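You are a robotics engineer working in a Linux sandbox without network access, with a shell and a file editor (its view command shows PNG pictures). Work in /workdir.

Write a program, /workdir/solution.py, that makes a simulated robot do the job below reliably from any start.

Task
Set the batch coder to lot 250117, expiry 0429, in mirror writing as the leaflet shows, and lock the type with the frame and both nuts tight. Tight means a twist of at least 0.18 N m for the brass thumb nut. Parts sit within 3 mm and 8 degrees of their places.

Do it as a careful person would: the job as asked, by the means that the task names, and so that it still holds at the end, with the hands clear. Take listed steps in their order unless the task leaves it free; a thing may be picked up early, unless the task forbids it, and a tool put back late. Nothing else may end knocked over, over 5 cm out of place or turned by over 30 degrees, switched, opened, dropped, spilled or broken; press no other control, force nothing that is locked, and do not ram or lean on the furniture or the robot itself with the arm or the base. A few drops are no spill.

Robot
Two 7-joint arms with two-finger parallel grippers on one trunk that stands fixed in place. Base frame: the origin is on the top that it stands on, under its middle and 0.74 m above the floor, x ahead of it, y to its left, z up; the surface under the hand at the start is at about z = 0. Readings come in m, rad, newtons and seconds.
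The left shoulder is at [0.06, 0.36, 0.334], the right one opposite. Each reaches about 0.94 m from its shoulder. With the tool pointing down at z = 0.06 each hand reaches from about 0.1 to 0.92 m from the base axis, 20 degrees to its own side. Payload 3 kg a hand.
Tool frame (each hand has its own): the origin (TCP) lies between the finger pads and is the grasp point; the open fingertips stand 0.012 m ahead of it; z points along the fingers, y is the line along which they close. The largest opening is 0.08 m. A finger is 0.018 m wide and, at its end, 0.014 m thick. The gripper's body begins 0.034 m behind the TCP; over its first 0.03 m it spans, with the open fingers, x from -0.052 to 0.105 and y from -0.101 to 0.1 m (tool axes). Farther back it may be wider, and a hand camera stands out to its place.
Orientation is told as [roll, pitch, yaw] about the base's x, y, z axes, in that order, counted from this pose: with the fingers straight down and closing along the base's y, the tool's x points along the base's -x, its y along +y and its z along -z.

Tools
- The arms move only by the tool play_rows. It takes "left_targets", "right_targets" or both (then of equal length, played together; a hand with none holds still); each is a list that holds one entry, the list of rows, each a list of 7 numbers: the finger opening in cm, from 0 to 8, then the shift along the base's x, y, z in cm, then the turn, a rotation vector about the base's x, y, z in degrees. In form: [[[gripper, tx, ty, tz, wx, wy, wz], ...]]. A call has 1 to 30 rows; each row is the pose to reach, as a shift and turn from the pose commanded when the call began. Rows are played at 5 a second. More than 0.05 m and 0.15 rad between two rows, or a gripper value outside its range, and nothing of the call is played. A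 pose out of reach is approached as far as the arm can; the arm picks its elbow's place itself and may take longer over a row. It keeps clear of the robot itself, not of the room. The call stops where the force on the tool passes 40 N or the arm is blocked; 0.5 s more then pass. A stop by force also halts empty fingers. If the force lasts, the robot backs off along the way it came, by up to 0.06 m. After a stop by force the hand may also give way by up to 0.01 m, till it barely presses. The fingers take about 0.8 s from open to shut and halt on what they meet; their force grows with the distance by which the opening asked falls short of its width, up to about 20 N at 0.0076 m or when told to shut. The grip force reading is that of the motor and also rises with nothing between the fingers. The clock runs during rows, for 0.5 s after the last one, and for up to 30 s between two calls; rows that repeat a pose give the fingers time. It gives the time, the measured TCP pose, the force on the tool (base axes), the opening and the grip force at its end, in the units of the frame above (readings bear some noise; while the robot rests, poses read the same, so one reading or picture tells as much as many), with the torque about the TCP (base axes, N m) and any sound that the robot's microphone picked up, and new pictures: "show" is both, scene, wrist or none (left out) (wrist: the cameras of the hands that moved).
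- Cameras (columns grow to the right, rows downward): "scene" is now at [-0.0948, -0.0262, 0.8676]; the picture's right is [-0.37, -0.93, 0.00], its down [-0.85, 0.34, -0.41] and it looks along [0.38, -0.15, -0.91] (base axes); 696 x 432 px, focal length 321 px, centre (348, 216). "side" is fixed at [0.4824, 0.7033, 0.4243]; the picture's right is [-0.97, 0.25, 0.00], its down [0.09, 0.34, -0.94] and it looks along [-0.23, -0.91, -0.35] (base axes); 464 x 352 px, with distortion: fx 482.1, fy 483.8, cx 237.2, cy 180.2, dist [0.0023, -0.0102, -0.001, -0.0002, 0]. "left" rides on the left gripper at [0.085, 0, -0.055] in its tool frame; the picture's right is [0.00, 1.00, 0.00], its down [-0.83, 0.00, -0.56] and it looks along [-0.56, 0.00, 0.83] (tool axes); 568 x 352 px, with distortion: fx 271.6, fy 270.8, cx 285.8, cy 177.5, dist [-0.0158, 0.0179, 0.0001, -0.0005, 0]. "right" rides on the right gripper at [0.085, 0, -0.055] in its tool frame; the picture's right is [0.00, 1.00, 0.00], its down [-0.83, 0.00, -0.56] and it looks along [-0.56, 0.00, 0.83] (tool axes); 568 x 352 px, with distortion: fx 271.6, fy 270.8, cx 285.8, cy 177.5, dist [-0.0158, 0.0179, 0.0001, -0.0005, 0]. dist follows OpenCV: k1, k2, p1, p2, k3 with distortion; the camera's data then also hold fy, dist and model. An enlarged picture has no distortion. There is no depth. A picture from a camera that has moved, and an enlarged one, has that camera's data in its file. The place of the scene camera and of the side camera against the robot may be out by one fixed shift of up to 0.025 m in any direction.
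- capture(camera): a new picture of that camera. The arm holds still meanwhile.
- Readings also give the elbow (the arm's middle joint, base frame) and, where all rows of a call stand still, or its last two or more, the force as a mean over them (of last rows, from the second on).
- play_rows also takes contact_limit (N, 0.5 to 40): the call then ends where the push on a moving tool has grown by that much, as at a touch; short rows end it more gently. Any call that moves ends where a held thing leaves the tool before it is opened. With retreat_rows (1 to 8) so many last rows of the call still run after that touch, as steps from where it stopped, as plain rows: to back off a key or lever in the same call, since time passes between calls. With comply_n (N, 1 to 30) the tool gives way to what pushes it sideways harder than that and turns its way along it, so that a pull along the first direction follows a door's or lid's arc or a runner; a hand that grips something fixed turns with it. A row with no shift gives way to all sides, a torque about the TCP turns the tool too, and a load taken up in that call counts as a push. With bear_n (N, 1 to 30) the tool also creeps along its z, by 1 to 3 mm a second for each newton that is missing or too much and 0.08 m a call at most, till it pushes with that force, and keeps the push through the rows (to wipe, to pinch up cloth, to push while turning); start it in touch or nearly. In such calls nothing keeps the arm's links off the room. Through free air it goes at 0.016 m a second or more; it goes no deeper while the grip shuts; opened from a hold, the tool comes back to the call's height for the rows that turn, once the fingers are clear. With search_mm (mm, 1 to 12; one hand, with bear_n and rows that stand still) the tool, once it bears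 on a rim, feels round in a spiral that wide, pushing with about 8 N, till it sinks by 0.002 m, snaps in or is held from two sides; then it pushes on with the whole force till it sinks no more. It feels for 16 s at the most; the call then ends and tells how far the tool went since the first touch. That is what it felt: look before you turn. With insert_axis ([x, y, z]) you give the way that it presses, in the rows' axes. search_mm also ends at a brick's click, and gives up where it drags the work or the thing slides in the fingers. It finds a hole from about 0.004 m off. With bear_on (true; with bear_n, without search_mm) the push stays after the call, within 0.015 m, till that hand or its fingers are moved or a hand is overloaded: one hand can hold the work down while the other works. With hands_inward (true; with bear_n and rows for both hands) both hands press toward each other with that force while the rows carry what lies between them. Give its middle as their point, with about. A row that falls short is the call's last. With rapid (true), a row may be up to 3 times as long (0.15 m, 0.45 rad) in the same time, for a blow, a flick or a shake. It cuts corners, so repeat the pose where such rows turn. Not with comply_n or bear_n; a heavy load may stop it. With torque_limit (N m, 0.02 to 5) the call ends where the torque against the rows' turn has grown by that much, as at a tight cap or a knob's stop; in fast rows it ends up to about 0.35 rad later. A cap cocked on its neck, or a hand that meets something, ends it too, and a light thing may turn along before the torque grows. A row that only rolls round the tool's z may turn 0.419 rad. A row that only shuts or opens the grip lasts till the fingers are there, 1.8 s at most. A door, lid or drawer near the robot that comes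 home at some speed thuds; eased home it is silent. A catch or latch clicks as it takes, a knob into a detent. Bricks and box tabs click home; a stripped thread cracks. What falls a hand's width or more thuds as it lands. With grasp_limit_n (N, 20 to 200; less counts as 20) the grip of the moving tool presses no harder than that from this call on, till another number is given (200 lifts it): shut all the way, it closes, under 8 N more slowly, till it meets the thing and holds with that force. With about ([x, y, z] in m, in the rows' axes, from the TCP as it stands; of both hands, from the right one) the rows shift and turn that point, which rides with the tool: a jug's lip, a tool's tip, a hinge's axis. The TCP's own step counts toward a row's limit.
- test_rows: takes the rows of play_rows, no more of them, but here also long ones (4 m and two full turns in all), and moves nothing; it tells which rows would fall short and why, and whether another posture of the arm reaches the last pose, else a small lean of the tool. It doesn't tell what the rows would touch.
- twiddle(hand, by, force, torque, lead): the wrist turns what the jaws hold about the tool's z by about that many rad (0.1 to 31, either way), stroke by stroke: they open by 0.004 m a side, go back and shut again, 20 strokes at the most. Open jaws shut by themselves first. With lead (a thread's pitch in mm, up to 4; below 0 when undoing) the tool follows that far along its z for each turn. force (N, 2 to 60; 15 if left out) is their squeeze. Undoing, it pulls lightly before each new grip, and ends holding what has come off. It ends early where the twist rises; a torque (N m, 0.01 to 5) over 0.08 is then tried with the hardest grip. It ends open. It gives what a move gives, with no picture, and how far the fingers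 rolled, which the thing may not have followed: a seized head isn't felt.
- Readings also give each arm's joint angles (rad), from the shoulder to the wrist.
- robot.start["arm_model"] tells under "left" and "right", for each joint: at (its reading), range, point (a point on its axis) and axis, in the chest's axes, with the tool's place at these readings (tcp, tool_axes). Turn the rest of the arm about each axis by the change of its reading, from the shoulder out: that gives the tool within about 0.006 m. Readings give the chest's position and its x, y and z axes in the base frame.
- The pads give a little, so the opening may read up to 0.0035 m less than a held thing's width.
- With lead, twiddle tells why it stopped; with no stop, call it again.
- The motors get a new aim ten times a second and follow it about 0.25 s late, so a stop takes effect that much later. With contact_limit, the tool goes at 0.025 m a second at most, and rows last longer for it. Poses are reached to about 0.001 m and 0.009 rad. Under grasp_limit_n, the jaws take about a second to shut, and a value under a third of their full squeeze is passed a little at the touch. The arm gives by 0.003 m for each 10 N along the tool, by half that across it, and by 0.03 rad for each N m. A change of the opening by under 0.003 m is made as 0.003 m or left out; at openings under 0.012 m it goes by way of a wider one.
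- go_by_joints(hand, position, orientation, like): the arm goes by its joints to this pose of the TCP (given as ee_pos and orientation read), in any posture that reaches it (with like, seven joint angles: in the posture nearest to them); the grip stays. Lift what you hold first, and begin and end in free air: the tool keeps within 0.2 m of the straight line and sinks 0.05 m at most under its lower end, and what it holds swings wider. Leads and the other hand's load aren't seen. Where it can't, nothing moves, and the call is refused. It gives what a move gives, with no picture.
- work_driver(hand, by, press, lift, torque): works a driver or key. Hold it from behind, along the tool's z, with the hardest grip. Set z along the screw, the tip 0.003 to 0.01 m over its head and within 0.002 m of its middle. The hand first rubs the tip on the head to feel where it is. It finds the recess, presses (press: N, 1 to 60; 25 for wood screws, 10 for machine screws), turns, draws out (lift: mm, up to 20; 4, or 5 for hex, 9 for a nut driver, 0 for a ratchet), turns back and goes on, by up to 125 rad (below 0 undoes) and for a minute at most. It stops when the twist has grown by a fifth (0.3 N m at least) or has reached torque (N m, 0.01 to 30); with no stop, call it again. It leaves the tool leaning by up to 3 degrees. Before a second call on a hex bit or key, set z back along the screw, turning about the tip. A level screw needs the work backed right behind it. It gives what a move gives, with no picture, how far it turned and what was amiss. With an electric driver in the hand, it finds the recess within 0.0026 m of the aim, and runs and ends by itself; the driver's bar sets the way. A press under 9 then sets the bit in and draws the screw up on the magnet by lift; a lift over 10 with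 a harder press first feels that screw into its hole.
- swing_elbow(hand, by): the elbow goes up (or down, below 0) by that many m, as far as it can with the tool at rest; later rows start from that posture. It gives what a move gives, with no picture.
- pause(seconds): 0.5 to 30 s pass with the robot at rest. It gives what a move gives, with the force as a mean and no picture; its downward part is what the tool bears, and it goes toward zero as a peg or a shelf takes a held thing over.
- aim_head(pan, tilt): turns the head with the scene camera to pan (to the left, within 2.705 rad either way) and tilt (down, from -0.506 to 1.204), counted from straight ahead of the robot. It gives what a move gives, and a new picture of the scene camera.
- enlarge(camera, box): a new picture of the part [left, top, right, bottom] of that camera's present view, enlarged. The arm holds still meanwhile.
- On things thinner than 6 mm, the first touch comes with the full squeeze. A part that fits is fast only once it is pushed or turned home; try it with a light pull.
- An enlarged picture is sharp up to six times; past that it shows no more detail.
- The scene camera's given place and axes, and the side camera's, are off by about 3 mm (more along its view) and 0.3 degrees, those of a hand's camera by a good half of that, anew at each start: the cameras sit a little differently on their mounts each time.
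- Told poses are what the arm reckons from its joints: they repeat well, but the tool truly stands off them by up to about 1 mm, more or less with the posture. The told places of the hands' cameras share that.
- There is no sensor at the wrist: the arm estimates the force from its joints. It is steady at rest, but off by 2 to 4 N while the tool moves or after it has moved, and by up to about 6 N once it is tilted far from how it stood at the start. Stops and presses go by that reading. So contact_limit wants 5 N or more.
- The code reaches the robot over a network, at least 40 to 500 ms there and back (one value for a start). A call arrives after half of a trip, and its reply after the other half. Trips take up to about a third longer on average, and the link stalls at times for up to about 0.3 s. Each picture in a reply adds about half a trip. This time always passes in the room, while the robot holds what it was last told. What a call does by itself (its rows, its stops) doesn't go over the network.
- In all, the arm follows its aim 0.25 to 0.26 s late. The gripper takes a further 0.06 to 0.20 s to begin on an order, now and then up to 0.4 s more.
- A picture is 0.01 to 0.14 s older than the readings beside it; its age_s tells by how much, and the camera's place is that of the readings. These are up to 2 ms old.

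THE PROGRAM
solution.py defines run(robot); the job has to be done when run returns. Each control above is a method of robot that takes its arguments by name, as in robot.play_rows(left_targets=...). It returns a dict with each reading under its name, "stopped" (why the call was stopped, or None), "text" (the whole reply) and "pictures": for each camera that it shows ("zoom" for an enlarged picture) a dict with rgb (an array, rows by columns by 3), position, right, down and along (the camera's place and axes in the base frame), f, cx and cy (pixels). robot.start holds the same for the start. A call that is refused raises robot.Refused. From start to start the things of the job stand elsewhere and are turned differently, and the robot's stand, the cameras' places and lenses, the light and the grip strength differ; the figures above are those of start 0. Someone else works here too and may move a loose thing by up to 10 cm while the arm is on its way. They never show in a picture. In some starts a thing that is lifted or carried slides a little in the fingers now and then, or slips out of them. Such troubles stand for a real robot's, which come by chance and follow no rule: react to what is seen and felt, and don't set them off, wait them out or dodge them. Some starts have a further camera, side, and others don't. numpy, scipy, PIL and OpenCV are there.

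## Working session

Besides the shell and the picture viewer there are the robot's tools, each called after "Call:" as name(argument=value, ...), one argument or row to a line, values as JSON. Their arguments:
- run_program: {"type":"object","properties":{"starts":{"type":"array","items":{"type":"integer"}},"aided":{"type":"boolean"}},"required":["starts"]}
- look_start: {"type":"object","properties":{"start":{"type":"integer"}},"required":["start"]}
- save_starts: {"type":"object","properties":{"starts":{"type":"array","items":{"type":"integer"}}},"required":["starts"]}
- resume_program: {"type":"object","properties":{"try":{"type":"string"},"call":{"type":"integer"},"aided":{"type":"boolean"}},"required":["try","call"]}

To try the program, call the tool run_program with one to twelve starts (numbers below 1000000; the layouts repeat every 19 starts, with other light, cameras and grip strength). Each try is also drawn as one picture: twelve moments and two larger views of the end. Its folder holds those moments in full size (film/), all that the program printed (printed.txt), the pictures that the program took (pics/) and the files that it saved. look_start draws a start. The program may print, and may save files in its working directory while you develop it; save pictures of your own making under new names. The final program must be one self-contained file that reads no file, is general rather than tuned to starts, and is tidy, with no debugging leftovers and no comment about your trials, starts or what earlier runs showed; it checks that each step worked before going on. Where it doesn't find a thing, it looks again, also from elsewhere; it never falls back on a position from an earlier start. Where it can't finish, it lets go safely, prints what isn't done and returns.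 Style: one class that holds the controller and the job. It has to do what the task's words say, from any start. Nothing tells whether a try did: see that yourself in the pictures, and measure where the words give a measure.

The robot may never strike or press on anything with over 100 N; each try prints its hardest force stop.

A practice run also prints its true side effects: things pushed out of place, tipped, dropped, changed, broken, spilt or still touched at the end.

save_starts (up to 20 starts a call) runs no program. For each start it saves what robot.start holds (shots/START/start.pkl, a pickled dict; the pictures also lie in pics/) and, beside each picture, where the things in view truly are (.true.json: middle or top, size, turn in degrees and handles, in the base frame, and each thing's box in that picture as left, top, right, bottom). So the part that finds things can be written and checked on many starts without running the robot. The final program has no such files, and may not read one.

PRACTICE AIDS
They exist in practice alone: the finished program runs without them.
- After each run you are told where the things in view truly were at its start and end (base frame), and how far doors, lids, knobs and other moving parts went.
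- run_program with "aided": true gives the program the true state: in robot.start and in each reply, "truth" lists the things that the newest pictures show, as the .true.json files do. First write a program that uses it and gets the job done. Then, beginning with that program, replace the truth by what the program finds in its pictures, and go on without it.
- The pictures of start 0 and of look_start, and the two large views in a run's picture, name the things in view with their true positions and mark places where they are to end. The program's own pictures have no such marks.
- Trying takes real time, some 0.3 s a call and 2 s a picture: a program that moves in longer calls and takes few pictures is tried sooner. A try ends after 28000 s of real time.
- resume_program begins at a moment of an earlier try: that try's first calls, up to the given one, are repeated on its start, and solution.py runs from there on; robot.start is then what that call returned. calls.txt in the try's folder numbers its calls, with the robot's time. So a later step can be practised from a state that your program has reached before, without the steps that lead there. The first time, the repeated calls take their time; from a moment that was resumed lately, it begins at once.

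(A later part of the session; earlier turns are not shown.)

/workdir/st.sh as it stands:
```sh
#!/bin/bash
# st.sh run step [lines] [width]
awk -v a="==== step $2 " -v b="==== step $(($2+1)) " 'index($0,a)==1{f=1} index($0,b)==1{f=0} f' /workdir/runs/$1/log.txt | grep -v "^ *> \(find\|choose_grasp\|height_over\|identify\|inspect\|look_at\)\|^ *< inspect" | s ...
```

Call:
run_program(
  starts=[1,9],
  aided=true,
)

```text
start 1: the program ran to its end; ended at 9 s after 10 calls; force stops 0; side effects: none; picture: runs/027_start1/film.png
truly, at the start (base frame, m): blue type holder middle [0.27, 0.08, 0.029], turned -90.0 degrees; figure zero type middle [0.351, 0.388, 0.021], turned 101.0 degrees; figure zero type middle [0.464, 0.102, 0.007], turned 5.0 degrees; figure one type middle [0.463, 0.235, 0.007], turned 177.0 degrees; figure one type middle [0.177, 0.357, 0.021], turned -26.0 degrees; figure two type middle [0.187, 0.18, 0.021], turned 87.0 degrees; figure two type middle [0.16, 0.13, 0.021], turned -82.0 degrees; figure four type middle [0.377, -0.045, 0.021], turned -72.0 degrees; figure five type middle [0.287, -0.269, 0.007], turned 41.0 degrees; figure seven type middle [0.183, 0.021, 0.021], turned -94.0 degrees; figure nine type middle [0.159, -0.07, 0.021], turned 113.0 degrees; locking frame middle [0.385, 0.08, 0.019], turned -90.0 degrees; brass thumb nut middle [0.359, 0.227, 0.014], turned 138.0 degrees; brass thumb nut middle [0.408, 0.193, 0.014], turned 86.0 degrees; coder leaflet middle [0.575, 0.08, 0.133], turned -90.0 degrees; coder work board middle [0.3, 0.08, 0.008], turned -90.0 degrees
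truly, at the end (base frame, m): blue type holder middle [0.27, 0.08, 0.029], turned -90.0 degrees; figure zero type middle [0.351, 0.388, 0.021], turned 101.0 degrees; figure zero type middle [0.464, 0.102, 0.007], turned 5.0 degrees; figure one type middle [0.463, 0.235, 0.007], turned 177.0 degrees; figure one type middle [0.177, 0.357, 0.021], turned -26.0 degrees; figure two type middle [0.187, 0.18, 0.021], turned 87.0 degrees; figure two type middle [0.16, 0.13, 0.021], turned -82.0 degrees; figure four type middle [0.377, -0.045, 0.021], turned -72.0 degrees; figure five type middle [0.287, -0.269, 0.007], turned 41.0 degrees; figure seven type middle [0.183, 0.021, 0.021], turned -94.0 degrees; figure nine type middle [0.159, -0.07, 0.021], turned 113.0 degrees; locking frame middle [0.385, 0.08, 0.019], turned -90.0 degrees; brass thumb nut middle [0.359, 0.227, 0.014], turned 138.0 degrees; brass thumb nut middle [0.408, 0.193, 0.014], turned 86.0 degrees; coder leaflet middle [0.575, 0.08, 0.133], turned -90.0 degrees; coder work board middle [0.3, 0.08, 0.008], turned -90.0 degrees
Trouble with bench: no way is free
Trouble with bench: no way is free
Trouble with bench: no way is free
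Trouble with bench: no way is free
Trouble with bench: no way is free
Trouble with bench: no way is free
Traceback (most recent call last):
  File "solution.py", line 1646, in run
    try: DEV.job.run()
         ~~~~~~~~~~~^^
  File "solution.py", line 1658, in run_
    self.attempt('type '+f,self.set_type,[p for p in POCKETS if p.figure==f][0])
    ~~~~~~~~~~~~^^^^^^^^^^^^^^^^^^^^^^^^^^^^^^^^^^^^^^^^^^^^^^^^^^^^^^^^^^^^^^^^
  File "solution.py", line 1635, in attempt_
    r = _attempt(self, name, step, *a)
  File "solution.py", line 926, in attempt
    step(*arguments)
    ~~~~^^^^^^^^^^^^
  File "solution.py", line 1383, in set_type
    seat = self.take(TYPE, pocket.figure, seats)
  File "solution.py", line 1289, in take
    goals = [self.holder @ seat for seat in seats]
             ~~~~~~~~~~~~^~~~~~
ValueError: matmul: Input operand 0 does not have enough dimensions (has 0, gufunc core with signature (n?,k),(k,m?)->(n?,m?) requires 1)

start 9: the program ran to its end; ended at 730 s after 645 calls; force stops 0; side effects: none; picture: runs/027_start9/film.png
truly, at the start (base frame, m): blue type holder middle [0.32, -0.12, 0.029], turned -90.0 degrees; figure zero type middle [0.465, 0.111, 0.021], turned -10.0 degrees; figure zero type middle [0.498, -0.005, 0.021], turned -60.0 degrees; figure one type middle [0.444, -0.233, 0.021], turned -5.0 degrees; figure one type middle [0.29, 0.231, 0.007], turned -144.0 degrees; figure two type middle [0.212, 0.116, 0.021], turned 13.0 degrees; figure two type middle [0.205, 0.18, 0.021], turned -76.0 degrees; figure four type middle [0.516, -0.169, 0.01], turned -88.0 degrees; figure five type middle [0.46, -0.352, 0.021], turned -84.0 degrees; figure seven type middle [0.255, -0.244, 0.021], turned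 95.0 degrees; figure nine type middle [0.187, -0.335, 0.007], turned -1.0 degrees; locking frame middle [0.435, -0.12, 0.019], turned -90.0 degrees; brass thumb nut middle [0.368, 0.062, 0.014], turned 115.0 degrees; brass thumb nut middle [0.412, -0.3, 0.014], turned -166.0 degrees; coder leaflet middle [0.625, -0.12, 0.133], turned -90.0 degrees; figure three type middle [0.345, -0.289, 0.021], turned -88.0 degrees
truly, at the end (base frame, m): blue type holder middle [0.32, -0.12, 0.029], turned -90.0 degrees; figure zero type middle [0.465, 0.111, 0.021], turned -10.0 degrees; figure zero type middle [0.498, -0.005, 0.021], turned -60.0 degrees; figure one type middle [0.444, -0.233, 0.021], turned -5.0 degrees; figure one type middle [0.29, 0.231, 0.007], turned -144.0 degrees; figure two type middle [0.212, 0.116, 0.021], turned 13.0 degrees; figure two type middle [0.205, 0.18, 0.021], turned -76.0 degrees; figure four type middle [0.304, -0.128, 0.037], turned -89.0 degrees; figure five type middle [0.46, -0.352, 0.021], turned -84.0 degrees; figure seven type middle [0.255, -0.244, 0.021], turned 95.0 degrees; figure nine type middle [0.187, -0.335, 0.007], turned -1.0 degrees; locking frame middle [0.435, -0.12, 0.019], turned -90.0 degrees; brass thumb nut middle [0.368, 0.062, 0.014], turned 115.0 degrees; brass thumb nut middle [0.412, -0.3, 0.014], turned -166.0 degrees
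Trouble with type 1: no way is free
Trouble with type 1: no way is free
Trouble with type 1: no way is free
Trouble with type 1: no way is free
Trouble with type 1: no way is free
Trouble with type 1: no way is free
Trouble with type 4: no way is free
Trouble with type 4: no way is free
Trouble with type 9: no way is free
Trouble with type 9: no way is free
Trouble with type 9: no way is free
Trouble with type 9: no way is free
Trouble with type 9: no way is free
Trouble with type 9: no way is free
```

```bash
cd /workdir; ./st.sh 027_start1 1 1,16 220; ./st.sh 027_start9 2 1,12 200; grep -n "no way is free" -B3 runs/027_start9/log.txt | grep -v "^--" | cut -c1-200 | awk 'NR%1==0' | head -40
```

```text
==== step 1 bench after call 0 cpu 0 14:29:30
 ! RuntimeError('no way is free')
> recover
 .1 0.9 l 1 grasp_=50 [441. 522.5 362.8] [0. 0. 0.] F [0.0, 0.0, 0.0] Tz 0.02 w 80.1 0.1 q3 -0.0 q7 -23 UNSOUND 
 .2 1.8 l 1 [441. 522.5 362.8] [0. 0. 0.] F [0.0, 0.0, 0.0] Tz 0.0 w 80.1 0.0 q3 -0.0 q7 -23 UNSOUND 
 ! RuntimeError('no way is free')
> recover
 .3 2.6 l 1 grasp_=50 [441. 522.5 362.8] [0. 0. 0.] F [0.0, 0.0, 0.0] Tz 0.02 w 80.1 0.0 q3 -0.0 q7 -23 UNSOUND 
 .4 3.5 l 1 [441. 522.5 362.8] [0. 0. 0.] F [0.0, 0.1, 0.0] Tz 0.0 w 80.1 0.1 q3 -0.0 q7 -23 UNSOUND 
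 ! RuntimeError('no way is free')
> recover
 .5 4.4 l 1 grasp_=50 [441. 522.5 362.8] [0. 0. 0.] F [0.1, 0.0, 0.0] Tz 0.01 w 80.1 0.1 q3 -0.0 q7 -23 UNSOUND 
 .6 5.3 l 1 [441. 522.5 362.8] [0. 0. 0.] F [0.0, 0.1, 0.0] Tz 0.01 w 80.1 0.1 q3 -0.0 q7 -23 UNSOUND 
 ! RuntimeError('no way is free')
> recover
 .7 6.2 l 1 grasp_=50 [441. 522.5 362.8] [0. 0. 0.] F [0.0, 0.0, 0.0] Tz 0.01 w 80.1 0.0 q3 -0.0 q7 -23 UNSOUND 
==== step 2 type 1 after call 76 cpu 6 14:31:09
< find <on its wide side None [289.1 230. 5.9] y167 z98 l90 g0 s1.45>
< choose_grasp <tilt right H[287.6 240.7 14.7] y97.8 p40.0 o34 c2.6>
 .78 77.5 l 8 [449.4 309.9 509.9] [-0.1 0.1 -0.1] F [-0.4, 0.0, -1.3] Tz 0.03 w 80.1 0.1 q3 0.2 q7 1 
 .80 85.0 r 30 [317.6 137.7 165.1] [-0.2 -0.6 -129.5] F [1.5, 1.2, 0.3] Tz 0.07 w 33.9 0.1 q3 0.2 q7 -164 
 .81 87.0 r 7 [289.8 230.3 77.4] [-0.4 -0.5 -82.2] F [0.9, 1.0, -0.1] Tz 0.02 w 33.9 0.1 q3 0.3 q7 -198 
 < identify <on its wide side 1 [288.4 229.6 5.6] y-82 z98 l92 g0 s1.57>
< choose_grasp <tilt right H[286.9 240.3 14.7] y98.1 p40.0 o34 c2.0>
> pick <on its wide side 1 [288.4 229.6 5.6] y-82 z98 l92 g0 s1.57> <tilt right H[286.9 240.3 14.7] y98.1 p40.0 o34 c2.0>
 .84 89.1 r 2 [289.4 229.8 146.7] [-0.2 -0.2 -82.2] F [2.0, 1.7, 0.5] Tz -0.01 w 33.9 0.0 q3 0.4 q7 -200 
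 .refused go_by_joints it found no way there; nothing moved
 ! RuntimeError('no way is free')
104-> pick <on its wide side 1 [288.4 229.6   5.6] y-82 z98 l92 g0 s1.57> <tilt right H[286.9 240.3  14.7] y98.1 p40.0 o34 c2.0>
105- .84 89.1 r 2  [289.4 229.8 146.7] [ -0.2  -0.2 -82.2] F [2.0, 1.7, 0.5] Tz -0.01 w 33.9 0.0 q3 0.4 q7 -200   
106- .refused go_by_joints it found no way there; nothing moved
107: ! RuntimeError('no way is free')
136-> choose_grasp <on its wide side 1 [288.3 229.7   5.8] y-83 z98 l92 g0 s1.57> [P[ 335.1 -111.5   24. ] y-89.9 l0.0]
137-< choose_grasp <tilt right H[286.7 240.4  14.7] y98.1 p40.0 o34 c2.0>
138-> pick <on its wide side 1 [288.3 229.7   5.8] y-83 z98 l92 g0 s1.57> <tilt right H[286.7 240.4  14.7] y98.1 p40.0 o34 c2.0>
139: ! RuntimeError('no way is free')
168-> choose_grasp <on its wide side 1 [288.3 229.6   5.6] y-81 z98 l92 g0 s1.55> [P[ 335.1 -111.5   24. ] y-89.9 l0.0]
169-< choose_grasp <tilt right H[286.8 240.3  14.7] y98.1 p40.0 o34 c2.0>
170-> pick <on its wide side 1 [288.3 229.6   5.6] y-81 z98 l92 g0 s1.55> <tilt right H[286.8 240.3  14.7] y98.1 p40.0 o34 c2.0>
171: ! RuntimeError('no way is free')
200-> choose_grasp <on its wide side 1 [288.3 229.7   5.4] y-83 z98 l92 g0 s1.55> [P[ 335.  -111.5   24. ] y-90.0 l0.0]
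201-< choose_grasp <tilt right H[286.8 240.4  14.7] y98.1 p40.0 o34 c2.0>
202-> pick <on its wide side 1 [288.3 229.7   5.4] y-83 z98 l92 g0 s1.55> <tilt right H[286.8 240.4  14.7] y98.1 p40.0 o34 c2.0>
203: ! RuntimeError('no way is free')
232-> choose_grasp <on its wide side 1 [288.5 229.6   5.7] y-82 z98 l92 g0 s1.54> [P[ 335.  -111.4   24. ] y-90.0 l0.0]
233-< choose_grasp <tilt right H[286.9 240.3  14.7] y98.1 p40.0 o34 c2.0>
234-> pick <on its wide side 1 [288.5 229.6   5.7] y-82 z98 l92 g0 s1.54> <tilt right H[286.9 240.3  14.7] y98.1 p40.0 o34 c2.0>
235: ! RuntimeError('no way is free')
264-> choose_grasp <on its wide side 1 [288.4 229.6   5.6] y-82 z98 l92 g0 s1.55> [P[ 335.  -111.4   24. ] y-89.9 l0.0]
265-< choose_grasp <tilt right H[286.9 240.4  14.7] y98.2 p40.0 o34 c2.0>
266-> pick <on its wide side 1 [288.4 229.6   5.6] y-82 z98 l92 g0 s1.55> <tilt right H[286.9 240.4  14.7] y98.2 p40.0 o34 c2.0>
267: ! RuntimeError('no way is free')
298- .282 350.8 r 20  [ 450.8 -309.8  510.8] [-0.2  0.1  0. ] F [1.5, 1.5, 1.0] Tz 0.12 w 24.5 0.1 q3 0.1 q7 5   
299- .283 352.2 l 1  [449.8 310.3 509.4] [-0.1  0.   0.2] F [-0.2, 0.7, -0.1] Tz 0.15 w 39.9 0.1 q3 0.3 q7 -1   
300- .refused go_by_joints it found no way there; nothing moved
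301: ! RuntimeError('no way is free')
337- .test left hand would fall short: row 7, 8 (row 7: the arm would meet the robot's body; short by 0.011 m and 0.035 rad; no clear posture reaches the last pose from here; it doe
338- .325 393.3 l 1  [ 275.2 -414.8  155.9] [ -0.1   0.  138. ] F [0.1, 1.4, -0.9] Tz 0.03 w 39.9 0.0 q3 0.4 q7 -142   
339- .refused go_by_joints it found no way there; nothing moved
340: ! RuntimeError('no way is free')
446-> choose_grasp <on its wide side None [ 187.6 -335.2    6.3] y38 z-178 l90 g0 s1.21> [P[304.5 -94.5  24.1] y-90.0 l0.0]
447-< choose_grasp <move left H[ 182.5 -336.2   17.4] y160.5 p-20.0 o40 c23.8>
448-> pick <on its wide side None [ 187.6 -335.2    6.3] y38 z-178 l90 g0 s1.21> <move left H[ 182.5 -336.2   17.4] y160.5 p-20.0 o40 c23.8>
449: ! RuntimeError('no way is free')
481-> inspect <on its wide side None [ 187.6 -335.2    6.3] y38 z-178 l90 g0 s1.21> <move left H[ 182.6 -336.2   14.8] y160.5 p-20.0 o40 c20.8>
482- .459 551.3 l 1  [359.5 250.5 269.5] [ 0.2 34.9  0.2] F [-0.9, 0.2, -1.4] Tz 0.24 w 39.9 0.2 q3 -0.0 q7 12 UNSOUND  
483- .refused go_by_joints it found no way there; nothing moved
484: ! RuntimeError('no way is free')
```

```bash
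cd /workdir && ./st.sh 027_start9 3 1,200 190 | grep -v "identify\|> survey\|fit .* HOLDER" | awk 'NR<=8 || (NR>=24 && NR<=34) || NR>=58' | head -90; grep -n "\.test" runs/027_start9/log.txt | cut -c1-260
```

```text
==== step 3 type 4 after call 264 cpu 19 14:35:57
< find <on its narrow side None [513.5 -168.8 9.9] y92 z2 l97 g0 s1.38>
< choose_grasp <move right H[512.5 -168.8 21. ] y1.9 p-20.0 o25 c11.7>
 .266 326.0 r 30 [469.4 -89.7 146.2] [0.1 -0.3 56.8] F [1.9, 2.3, 1.0] Tz -0.04 w 25.5 0.1 q3 -0.3 q7 -28 
 .267 328.5 r 9 [514.7 -169.3 80.8] [0. 0. 1.7] F [0.3, 1.4, 0.3] Tz 0.05 w 25.5 0.0 q3 -0.4 q7 6 
< choose_grasp <move right H[513. -169.9 20.8] y1.9 p-20.0 o25 c11.7>
> pick <on its narrow side None [513.7 -169.9 9.8] y92 z2 l98 g0 s1.24> <move right H[513. -169.9 20.8] y1.9 p-20.0 o25 c11.7>
 .271 331.5 r 5 [514. -170. 57.1] [0. -20.2 2.1] F [0.5, 0.2, 0.1] Tz -0.12 w 25.5 0.0 q3 -0.3 q7 12 
 ! RuntimeError('no way is free')
> recover
 .284 353.2 l 1 grasp_=50 [449.8 310.3 509.4] [-0.1 0. 0.2] F [-0.2, 0.7, -0.2] Tz 0.15 w 44.1 0.0 q3 0.3 q7 -1 
 .285 354.1 l 1 [449.8 310.3 509.4] [-0.1 0. 0.2] F [-0.2, 0.8, -0.2] Tz 0.14 w 44.1 0.1 q3 0.3 q7 -1 
 .287 357.1 l 9 [429. 169.7 279.6] [0. 25.1 0. ] F [-1.3, 0.2, -0.8] Tz 0.25 w 80.1 0.2 q3 0.6 q7 16 
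 .290 359.1 l 5 [359.8 250.4 269.2] [0.2 34.7 0.2] F [0.2, -0.9, -0.9] Tz 0.26 w 80.1 0.1 q3 0.5 q7 7 
 .293 361.8 l 8 [449.6 310.2 509.6] [0.2 0. -0.2] F [0.1, 0.5, -0.8] Tz 0.09 w 80.1 0.0 q3 0.3 q7 -2 
 .295 364.8 r 8 [430.1 -169.8 281.3] [0.3 25.1 -0.1] F [1.2, 1.2, 1.1] Tz 0.04 w 80.1 0.0 q3 0.3 q7 18 
 .298 366.9 r 5 [360.2 -250. 271.5] [0.1 34.6 -0.2] F [2.0, 1.5, 2.0] Tz 0.03 w 80.1 0.0 q3 0.2 q7 10 
 > look_over [..]
 > locate_holder [..]
 .327 395.6 l 1 [275.2 -414.8 155.9] [-0.1 0. 138. ] F [0.2, 1.4, -1.0] Tz 0.03 w 44.1 0.1 q3 0.4 q7 -142 
 .329 403.1 l 30 [419.4 132.8 271. ] [0. 23.4 -14.2] F [-0.7, 0.9, -1.5] Tz 0.23 w 80.1 0.0 q3 -0.1 q7 13 
 .330 404.4 l 3 [429.1 170.6 279.2] [-0.2 24.9 -0.3] F [-0.2, -1.2, -1.7] Tz 0.13 w 80.1 0.1 q3 -0.2 q7 19 
 .332 405.5 l 1 [429.1 170.4 279.1] [-0.1 24.9 -0.3] F [-0.2, -1.2, -1.8] Tz 0.13 w 80.1 0.0 q3 -0.2 q7 19 
 .333 407.0 l HOP hand=left [358.9 250.7 269.3] [-0.2 35.1 -0.2] F [-1.4, -0.8, -1.3] Tz 0.08 w 80.1 0.2 q3 -0.0 q7 11 UNSOUND 
 .335 408.1 l 1 [359.1 250.5 269.3] [-0.2 35.1 -0.2] F [-1.6, -1.0, -0.9] Tz 0.07 w 80.1 0.0 q3 -0.0 q7 12 UNSOUND 
 .337 409.2 l 1 [359.1 250.5 269.4] [-0.2 35.1 -0.2] F [-1.6, -1.0, -1.0] Tz 0.08 w 80.1 0.1 q3 -0.0 q7 12 UNSOUND 
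 .338 411.1 l HOP hand=left [449.7 310.3 508.9] [0. -0.1 0. ] F [0.4, 1.4, -0.3] Tz 0.13 w 80.1 0.0 q3 0.4 q7 -5 
 .340 412.1 l 1 [449.8 310.1 509.4] [0. -0.1 0. ] F [-0.1, 1.0, -0.5] Tz 0.11 w 80.1 0.1 q3 0.4 q7 -5 
 .342 414.6 r 8 [430.8 -168.5 280.9] [-0.4 25.1 -0.3] F [1.7, 0.2, 1.4] Tz 0.09 w 80.1 0.1 q3 0.3 q7 18 
 .345 416.6 r 5 [361.2 -249.6 271.6] [-0.1 34.7 -0.1] F [2.1, 1.9, 1.2] Tz 0.04 w 80.1 0.0 q3 0.2 q7 10 
 > look_over [..]
 > locate_holder [..]
 > locate_frame [..]
 .348 419.6 r 5 [431.2 -169.3 281.4] [-0.1 25.2 -0.1] F [1.5, 1.9, 1.0] Tz 0.13 w 80.1 0.1 q3 0.3 q7 18 
 .351 421.8 r 5 [360.8 -248.9 271.1] [-0.2 35.1 -0.2] F [2.8, 1.6, 1.1] Tz 0.01 w 80.1 0.2 q3 0.2 q7 10 
 .354 424.5 r 8 [450.5 -309.5 511.5] [-0.1 0.1 -0.1] F [1.9, 0.8, 0.8] Tz 0.02 w 80.1 0.1 q3 0.1 q7 4 
 .355 425.4 l 1 [449.8 310.2 509.3] [0. -0.1 0. ] F [-0.1, 1.1, -0.8] Tz 0.06 w 80.1 0.0 q3 0.4 q7 -5 
 .356 427.6 l HOP hand=left [429.7 170.4 279.2] [0. 24.9 -0.1] F [-0.1, -0.5, 0.3] Tz 0.07 w 80.1 0.0 q3 0.0 q7 19 
 .358 428.6 l 1 [429.7 170.5 279.4] [-0.2 24.8 -0.1] F [0.0, -0.2, -0.2] Tz 0.05 w 80.1 0.0 q3 0.0 q7 19 
 .360 429.8 l 1 [429.7 170.5 279.4] [-0.2 24.8 -0.1] F [0.1, -0.3, -0.2] Tz 0.04 w 80.1 0.1 q3 0.0 q7 19 
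 .361 431.7 l HOP hand=left [360. 249.3 268.9] [0.2 34.8 0. ] F [0.0, -0.1, -0.4] Tz 0.26 w 80.1 0.0 q3 -0.0 q7 12 UNSOUND 
 .363 433.5 l 1 [359.8 250.5 268.9] [0.2 34.8 0. ] F [-0.2, -1.1, -0.7] Tz 0.16 w 80.1 0.1 q3 -0.0 q7 12 UNSOUND 
< find <on its narrow side None [438.9 29.5 19. ] y-150 z120 l90 g8 s1.24>
< choose_grasp <tilt right H[434.2 39.2 23.6] y109.0 p40.0 o32 c2.6>
 .365 434.8 l 1 [359.8 250.4 269. ] [0.2 34.8 0. ] F [-0.1, -1.0, -0.9] Tz 0.15 w 80.1 0.1 q3 -0.0 q7 12 UNSOUND 
 .366 436.8 l HOP hand=left [449.7 309.9 509.9] [0.1 0.2 -0.1] F [0.4, -0.2, -1.9] Tz 0.05 w 80.1 0.0 q3 0.4 q7 -5 
 .368 437.8 l 1 [449.7 310.1 509.4] [0. 0.2 -0.1] F [0.3, 0.1, -1.8] Tz 0.05 w 80.1 0.0 q3 0.4 q7 -5 
 .369 439.1 r 1 [450.5 -309.4 511.1] [-0.1 0.1 -0.1] F [1.4, 0.4, 0.2] Tz 0.01 w 31.8 0.2 q3 0.1 q7 4 
 .370 442.3 r HOP hand=right [439.5 30.2 146.2] [0. -0.1 -60.1] F [0.6, 0.8, -0.9] Tz -0.05 w 31.8 0.1 q3 0.0 q7 107 
 .372 443.7 r 2 [439.4 30.1 90.1] [0. -0.1 -60. ] F [1.5, 0.9, 0.9] Tz 0.07 w 31.8 0.1 q3 0.0 q7 107 
< choose_grasp <tilt right H[433.1 40.1 22.7] y109.1 p40.0 o33 c2.0>
> pick <on its narrow side 4 [437.9 30.5 17.9] y30 z120 l99 g8.00434 s1.42> <tilt right H[433.1 40.1 22.7] y109.1 p40.0 o33 c2.0>
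 .376 451.3 r 29 [434. 40.9 58.8] [0.2 40.2 109.2] F [1.6, 0.4, 1.3] Tz -0.11 w 31.8 0.1 q3 0.4 q7 -24 
 .378 453.8 r 8 contac=9 [433.7 41.1 24.1] [0.2 40.1 109.1] F [0.8, 0.4, 1.9] Tz -0.07 w 31.8 0.0 q3 0.3 q7 -22 
 .379 454.8 r 1 grasp_=50 [433.8 41.1 24.3] [0.2 40.1 109.1] F [1.3, 0.7, 2.4] Tz -0.08 w 12.3 34.0 q3 0.3 q7 -22 
 .380 455.7 r 1 [434.2 40.4 58.4] [0.3 40.1 109.1] F [0.9, 1.7, -0.2] Tz -0.14 w 12.3 34.3 q3 0.4 q7 -24 
< pick True
> put_down [P[302.8 -128.4 24. ] y-90.0 l0.0] True
 .381 456.8 r 2 [434.3 40.1 146.5] [0.3 40. 109.2] F [0.9, 0.6, 1.9] Tz 0.02 w 12.3 33.9 q3 0.4 q7 -29 
 .382 460.4 r HOP hand=right [439.8 29.7 145.6] [-0.1 -33. 120. ] F [0.9, 0.6, 0.4] Tz 0.01 w 12.3 34.2 q3 -0.0 q7 -123 
 .384 461.6 r 2 [440.9 29.1 56.9] [-0.2 -33. 120.1] F [1.9, 1.1, 1.2] Tz 0.08 w 12.3 34.1 q3 0.0 q7 -133 
 .385 463.6 r 5 contac=7 [440.6 29.2 37.5] [-0.1 -32.9 120. ] F [0.9, 0.4, 0.5] Tz -0.01 w 12.3 33.9 q3 0.1 q7 -135 row 5 (right hand): the force on the tool changed by as much as was asked;
 > release 24.30 45
 .386 464.7 r 1 grasp_=50 [440.6 29.2 37.5] [-0.1 -32.9 120. ] F [1.0, 0.6, 0.1] Tz -0.02 w 24.1 0.0 q3 0.1 q7 -135 
 .387 465.7 r 2 [439.8 28.8 82.2] [-0.1 -32.9 120. ] F [0.6, 1.6, 0.7] Tz -0.15 w 24.1 0.0 q3 0.0 q7 -130 
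< find <upright 4 [438.7 29.8 20.5] y30 z120 l0 g8 s1.42>
< choose_grasp <fit left H[438.7 29.8 37. ] y30.0 p0.0 o34 c1.5>
 .389 471.0 r 22 [450.7 -309.8 511.1] [0.2 -0.2 -0.1] F [3.1, 2.4, 0.3] Tz 0.05 w 24.1 0.1 q3 0.1 q7 5 
 .390 472.3 l 1 [449.8 310. 509.4] [0. 0.2 -0.1] F [0.3, 0.4, -1.0] Tz 0.11 w 33.9 0.1 q3 0.4 q7 -5 
 .391 475.0 l HOP hand=left [438. 30.2 144.1] [0. 0.1 29.8] F [0.8, 0.6, -0.2] Tz 0.17 w 33.9 0.1 q3 0.0 q7 71 
 .393 476.2 l 2 [438.5 30.1 90. ] [0. 0.2 29.8] F [-0.4, 0.9, -0.1] Tz -0.1 w 33.9 0.1 q3 0.0 q7 72 
< choose_grasp <fit left H[442.5 25.1 36.5] y29.4 p0.0 o34 c0.9>
> pick <upright 4 [442.4 25. 20. ] y29 z46 l0 g8.00434 s1.63> <fit left H[442.5 25.1 36.5] y29.4 p0.0 o34 c0.9>
 .397 478.5 l 3 [442.1 25.6 70.4] [0. 0.2 29.3] F [-0.3, 1.2, -0.9] Tz 0.02 w 33.9 0.0 q3 0.0 q7 72 
 .399 480.7 l 7 contac=9 [441.9 25.4 36. ] [0. 0.2 29.3] F [-0.2, 0.4, -0.1] Tz -0.02 w 33.9 0.0 q3 0.0 q7 72 
 .400 481.9 l 1 grasp_=50 [441.9 25.6 36. ] [-0.2 -0.1 29.4] F [0.4, 0.5, -0.1] Tz -0.02 w 16.1 35.1 q3 0.0 q7 72 
 .401 482.8 l 1 [442. 25.5 71. ] [-0.2 -0.1 29.3] F [0.7, 0.6, -1.4] Tz -0.03 w 16.1 33.9 q3 0.0 q7 72 
< pick True
.403 487.2 l 17 [302.2 -128.6 97.4] [0.1 0. -89.9] F [1.2, -0.1, -0.3] Tz 0.06 w 16.1 33.7 q3 0.5 q7 -12 
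 held 404 TYPE P[302.4 -128.6 68.9] y-89.8 l0.2 moved [0.12 -0.16 -0.12 -0.04 -0. 0.09] share 0.98
.405 488.4 l 1 [304. -128.6 77.4] [0.1 -0.1 -89.8] F [-0.1, -0.5, -0.6] Tz 0.14 w 16.1 34.0 q3 0.4 q7 -10 
.406 489.6 l 3 contac=9 [304.7 -128.5 65.5] [0.1 -0.1 -89.8] F [-0.4, 3.1, 0.4] Tz 0.22 w 16.1 33.4 q3 0.4 q7 -9 
 held 407 TYPE P[305.2 -128.5 37.4] y-89.4 l0.2 moved [-0.37 0. 0.45 -0.13 0. 0.33] share 0.98
.408 490.7 l 1 [304.7 -128.3 61.1] [0.1 -0.1 -90.2] F [0.2, 0.0, 0.5] Tz 0.01 w 16.1 34.1 q3 0.4 q7 -10 
.409 498.1 l 3 bear_n=8 search=3 [303.2 -127.5 51.9] [0.9 -0.4 -89.4] F [0.9, 0.0, 0.7] Tz -0.05 w 16.1 34.6 q3 0.4 q7 -8 row 3 (left hand): it sank and bears again, or is held from two side
< height_over -0.20
> release 19.60 30
 .410 499.5 l 1 grasp_=50 [303.2 -127.5 51.8] [0.9 -0.4 -89.4] F [0.0, 0.3, 0.1] Tz -0.05 w 19.2 0.1 q3 0.4 q7 -8 
 .411 500.5 l 1 [302.5 -127.7 81.7] [0.9 -0.4 -89.4] F [0.3, -0.3, -0.2] Tz -0.03 w 19.2 0.0 q3 0.4 q7 -10 
read 412 4 0.95 
337: .test left hand would fall short: row 7, 8 (row 7: the arm would meet the robot's body; short by 0.011 m and 0.035 rad; no clear posture reaches the last pose from here; it doe
526: .test left hand would fall short: row 12, 13 (row 12: the arm would meet the robot's body; short by 0.012 m and 0.105 rad; no clear posture reaches the last pose from here; it 
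561: .test left hand would fall short: row 12, 13 (row 12: the arm would meet the robot's body; short by 0.011 m and 0.105 rad; no clear posture reaches the last pose from here; it 
602: .test left hand would fall short: row 12, 13 (row 12: the arm would meet the robot's body; short by 0.01 m and 0.087 rad; no clear posture reaches the last pose from here; it d
643: .test left hand would fall short: row 12, 13 (row 12: the arm would meet the robot's body; short by 0.013 m and 0.105 rad; no clear posture reaches the last pose from here; it 
```

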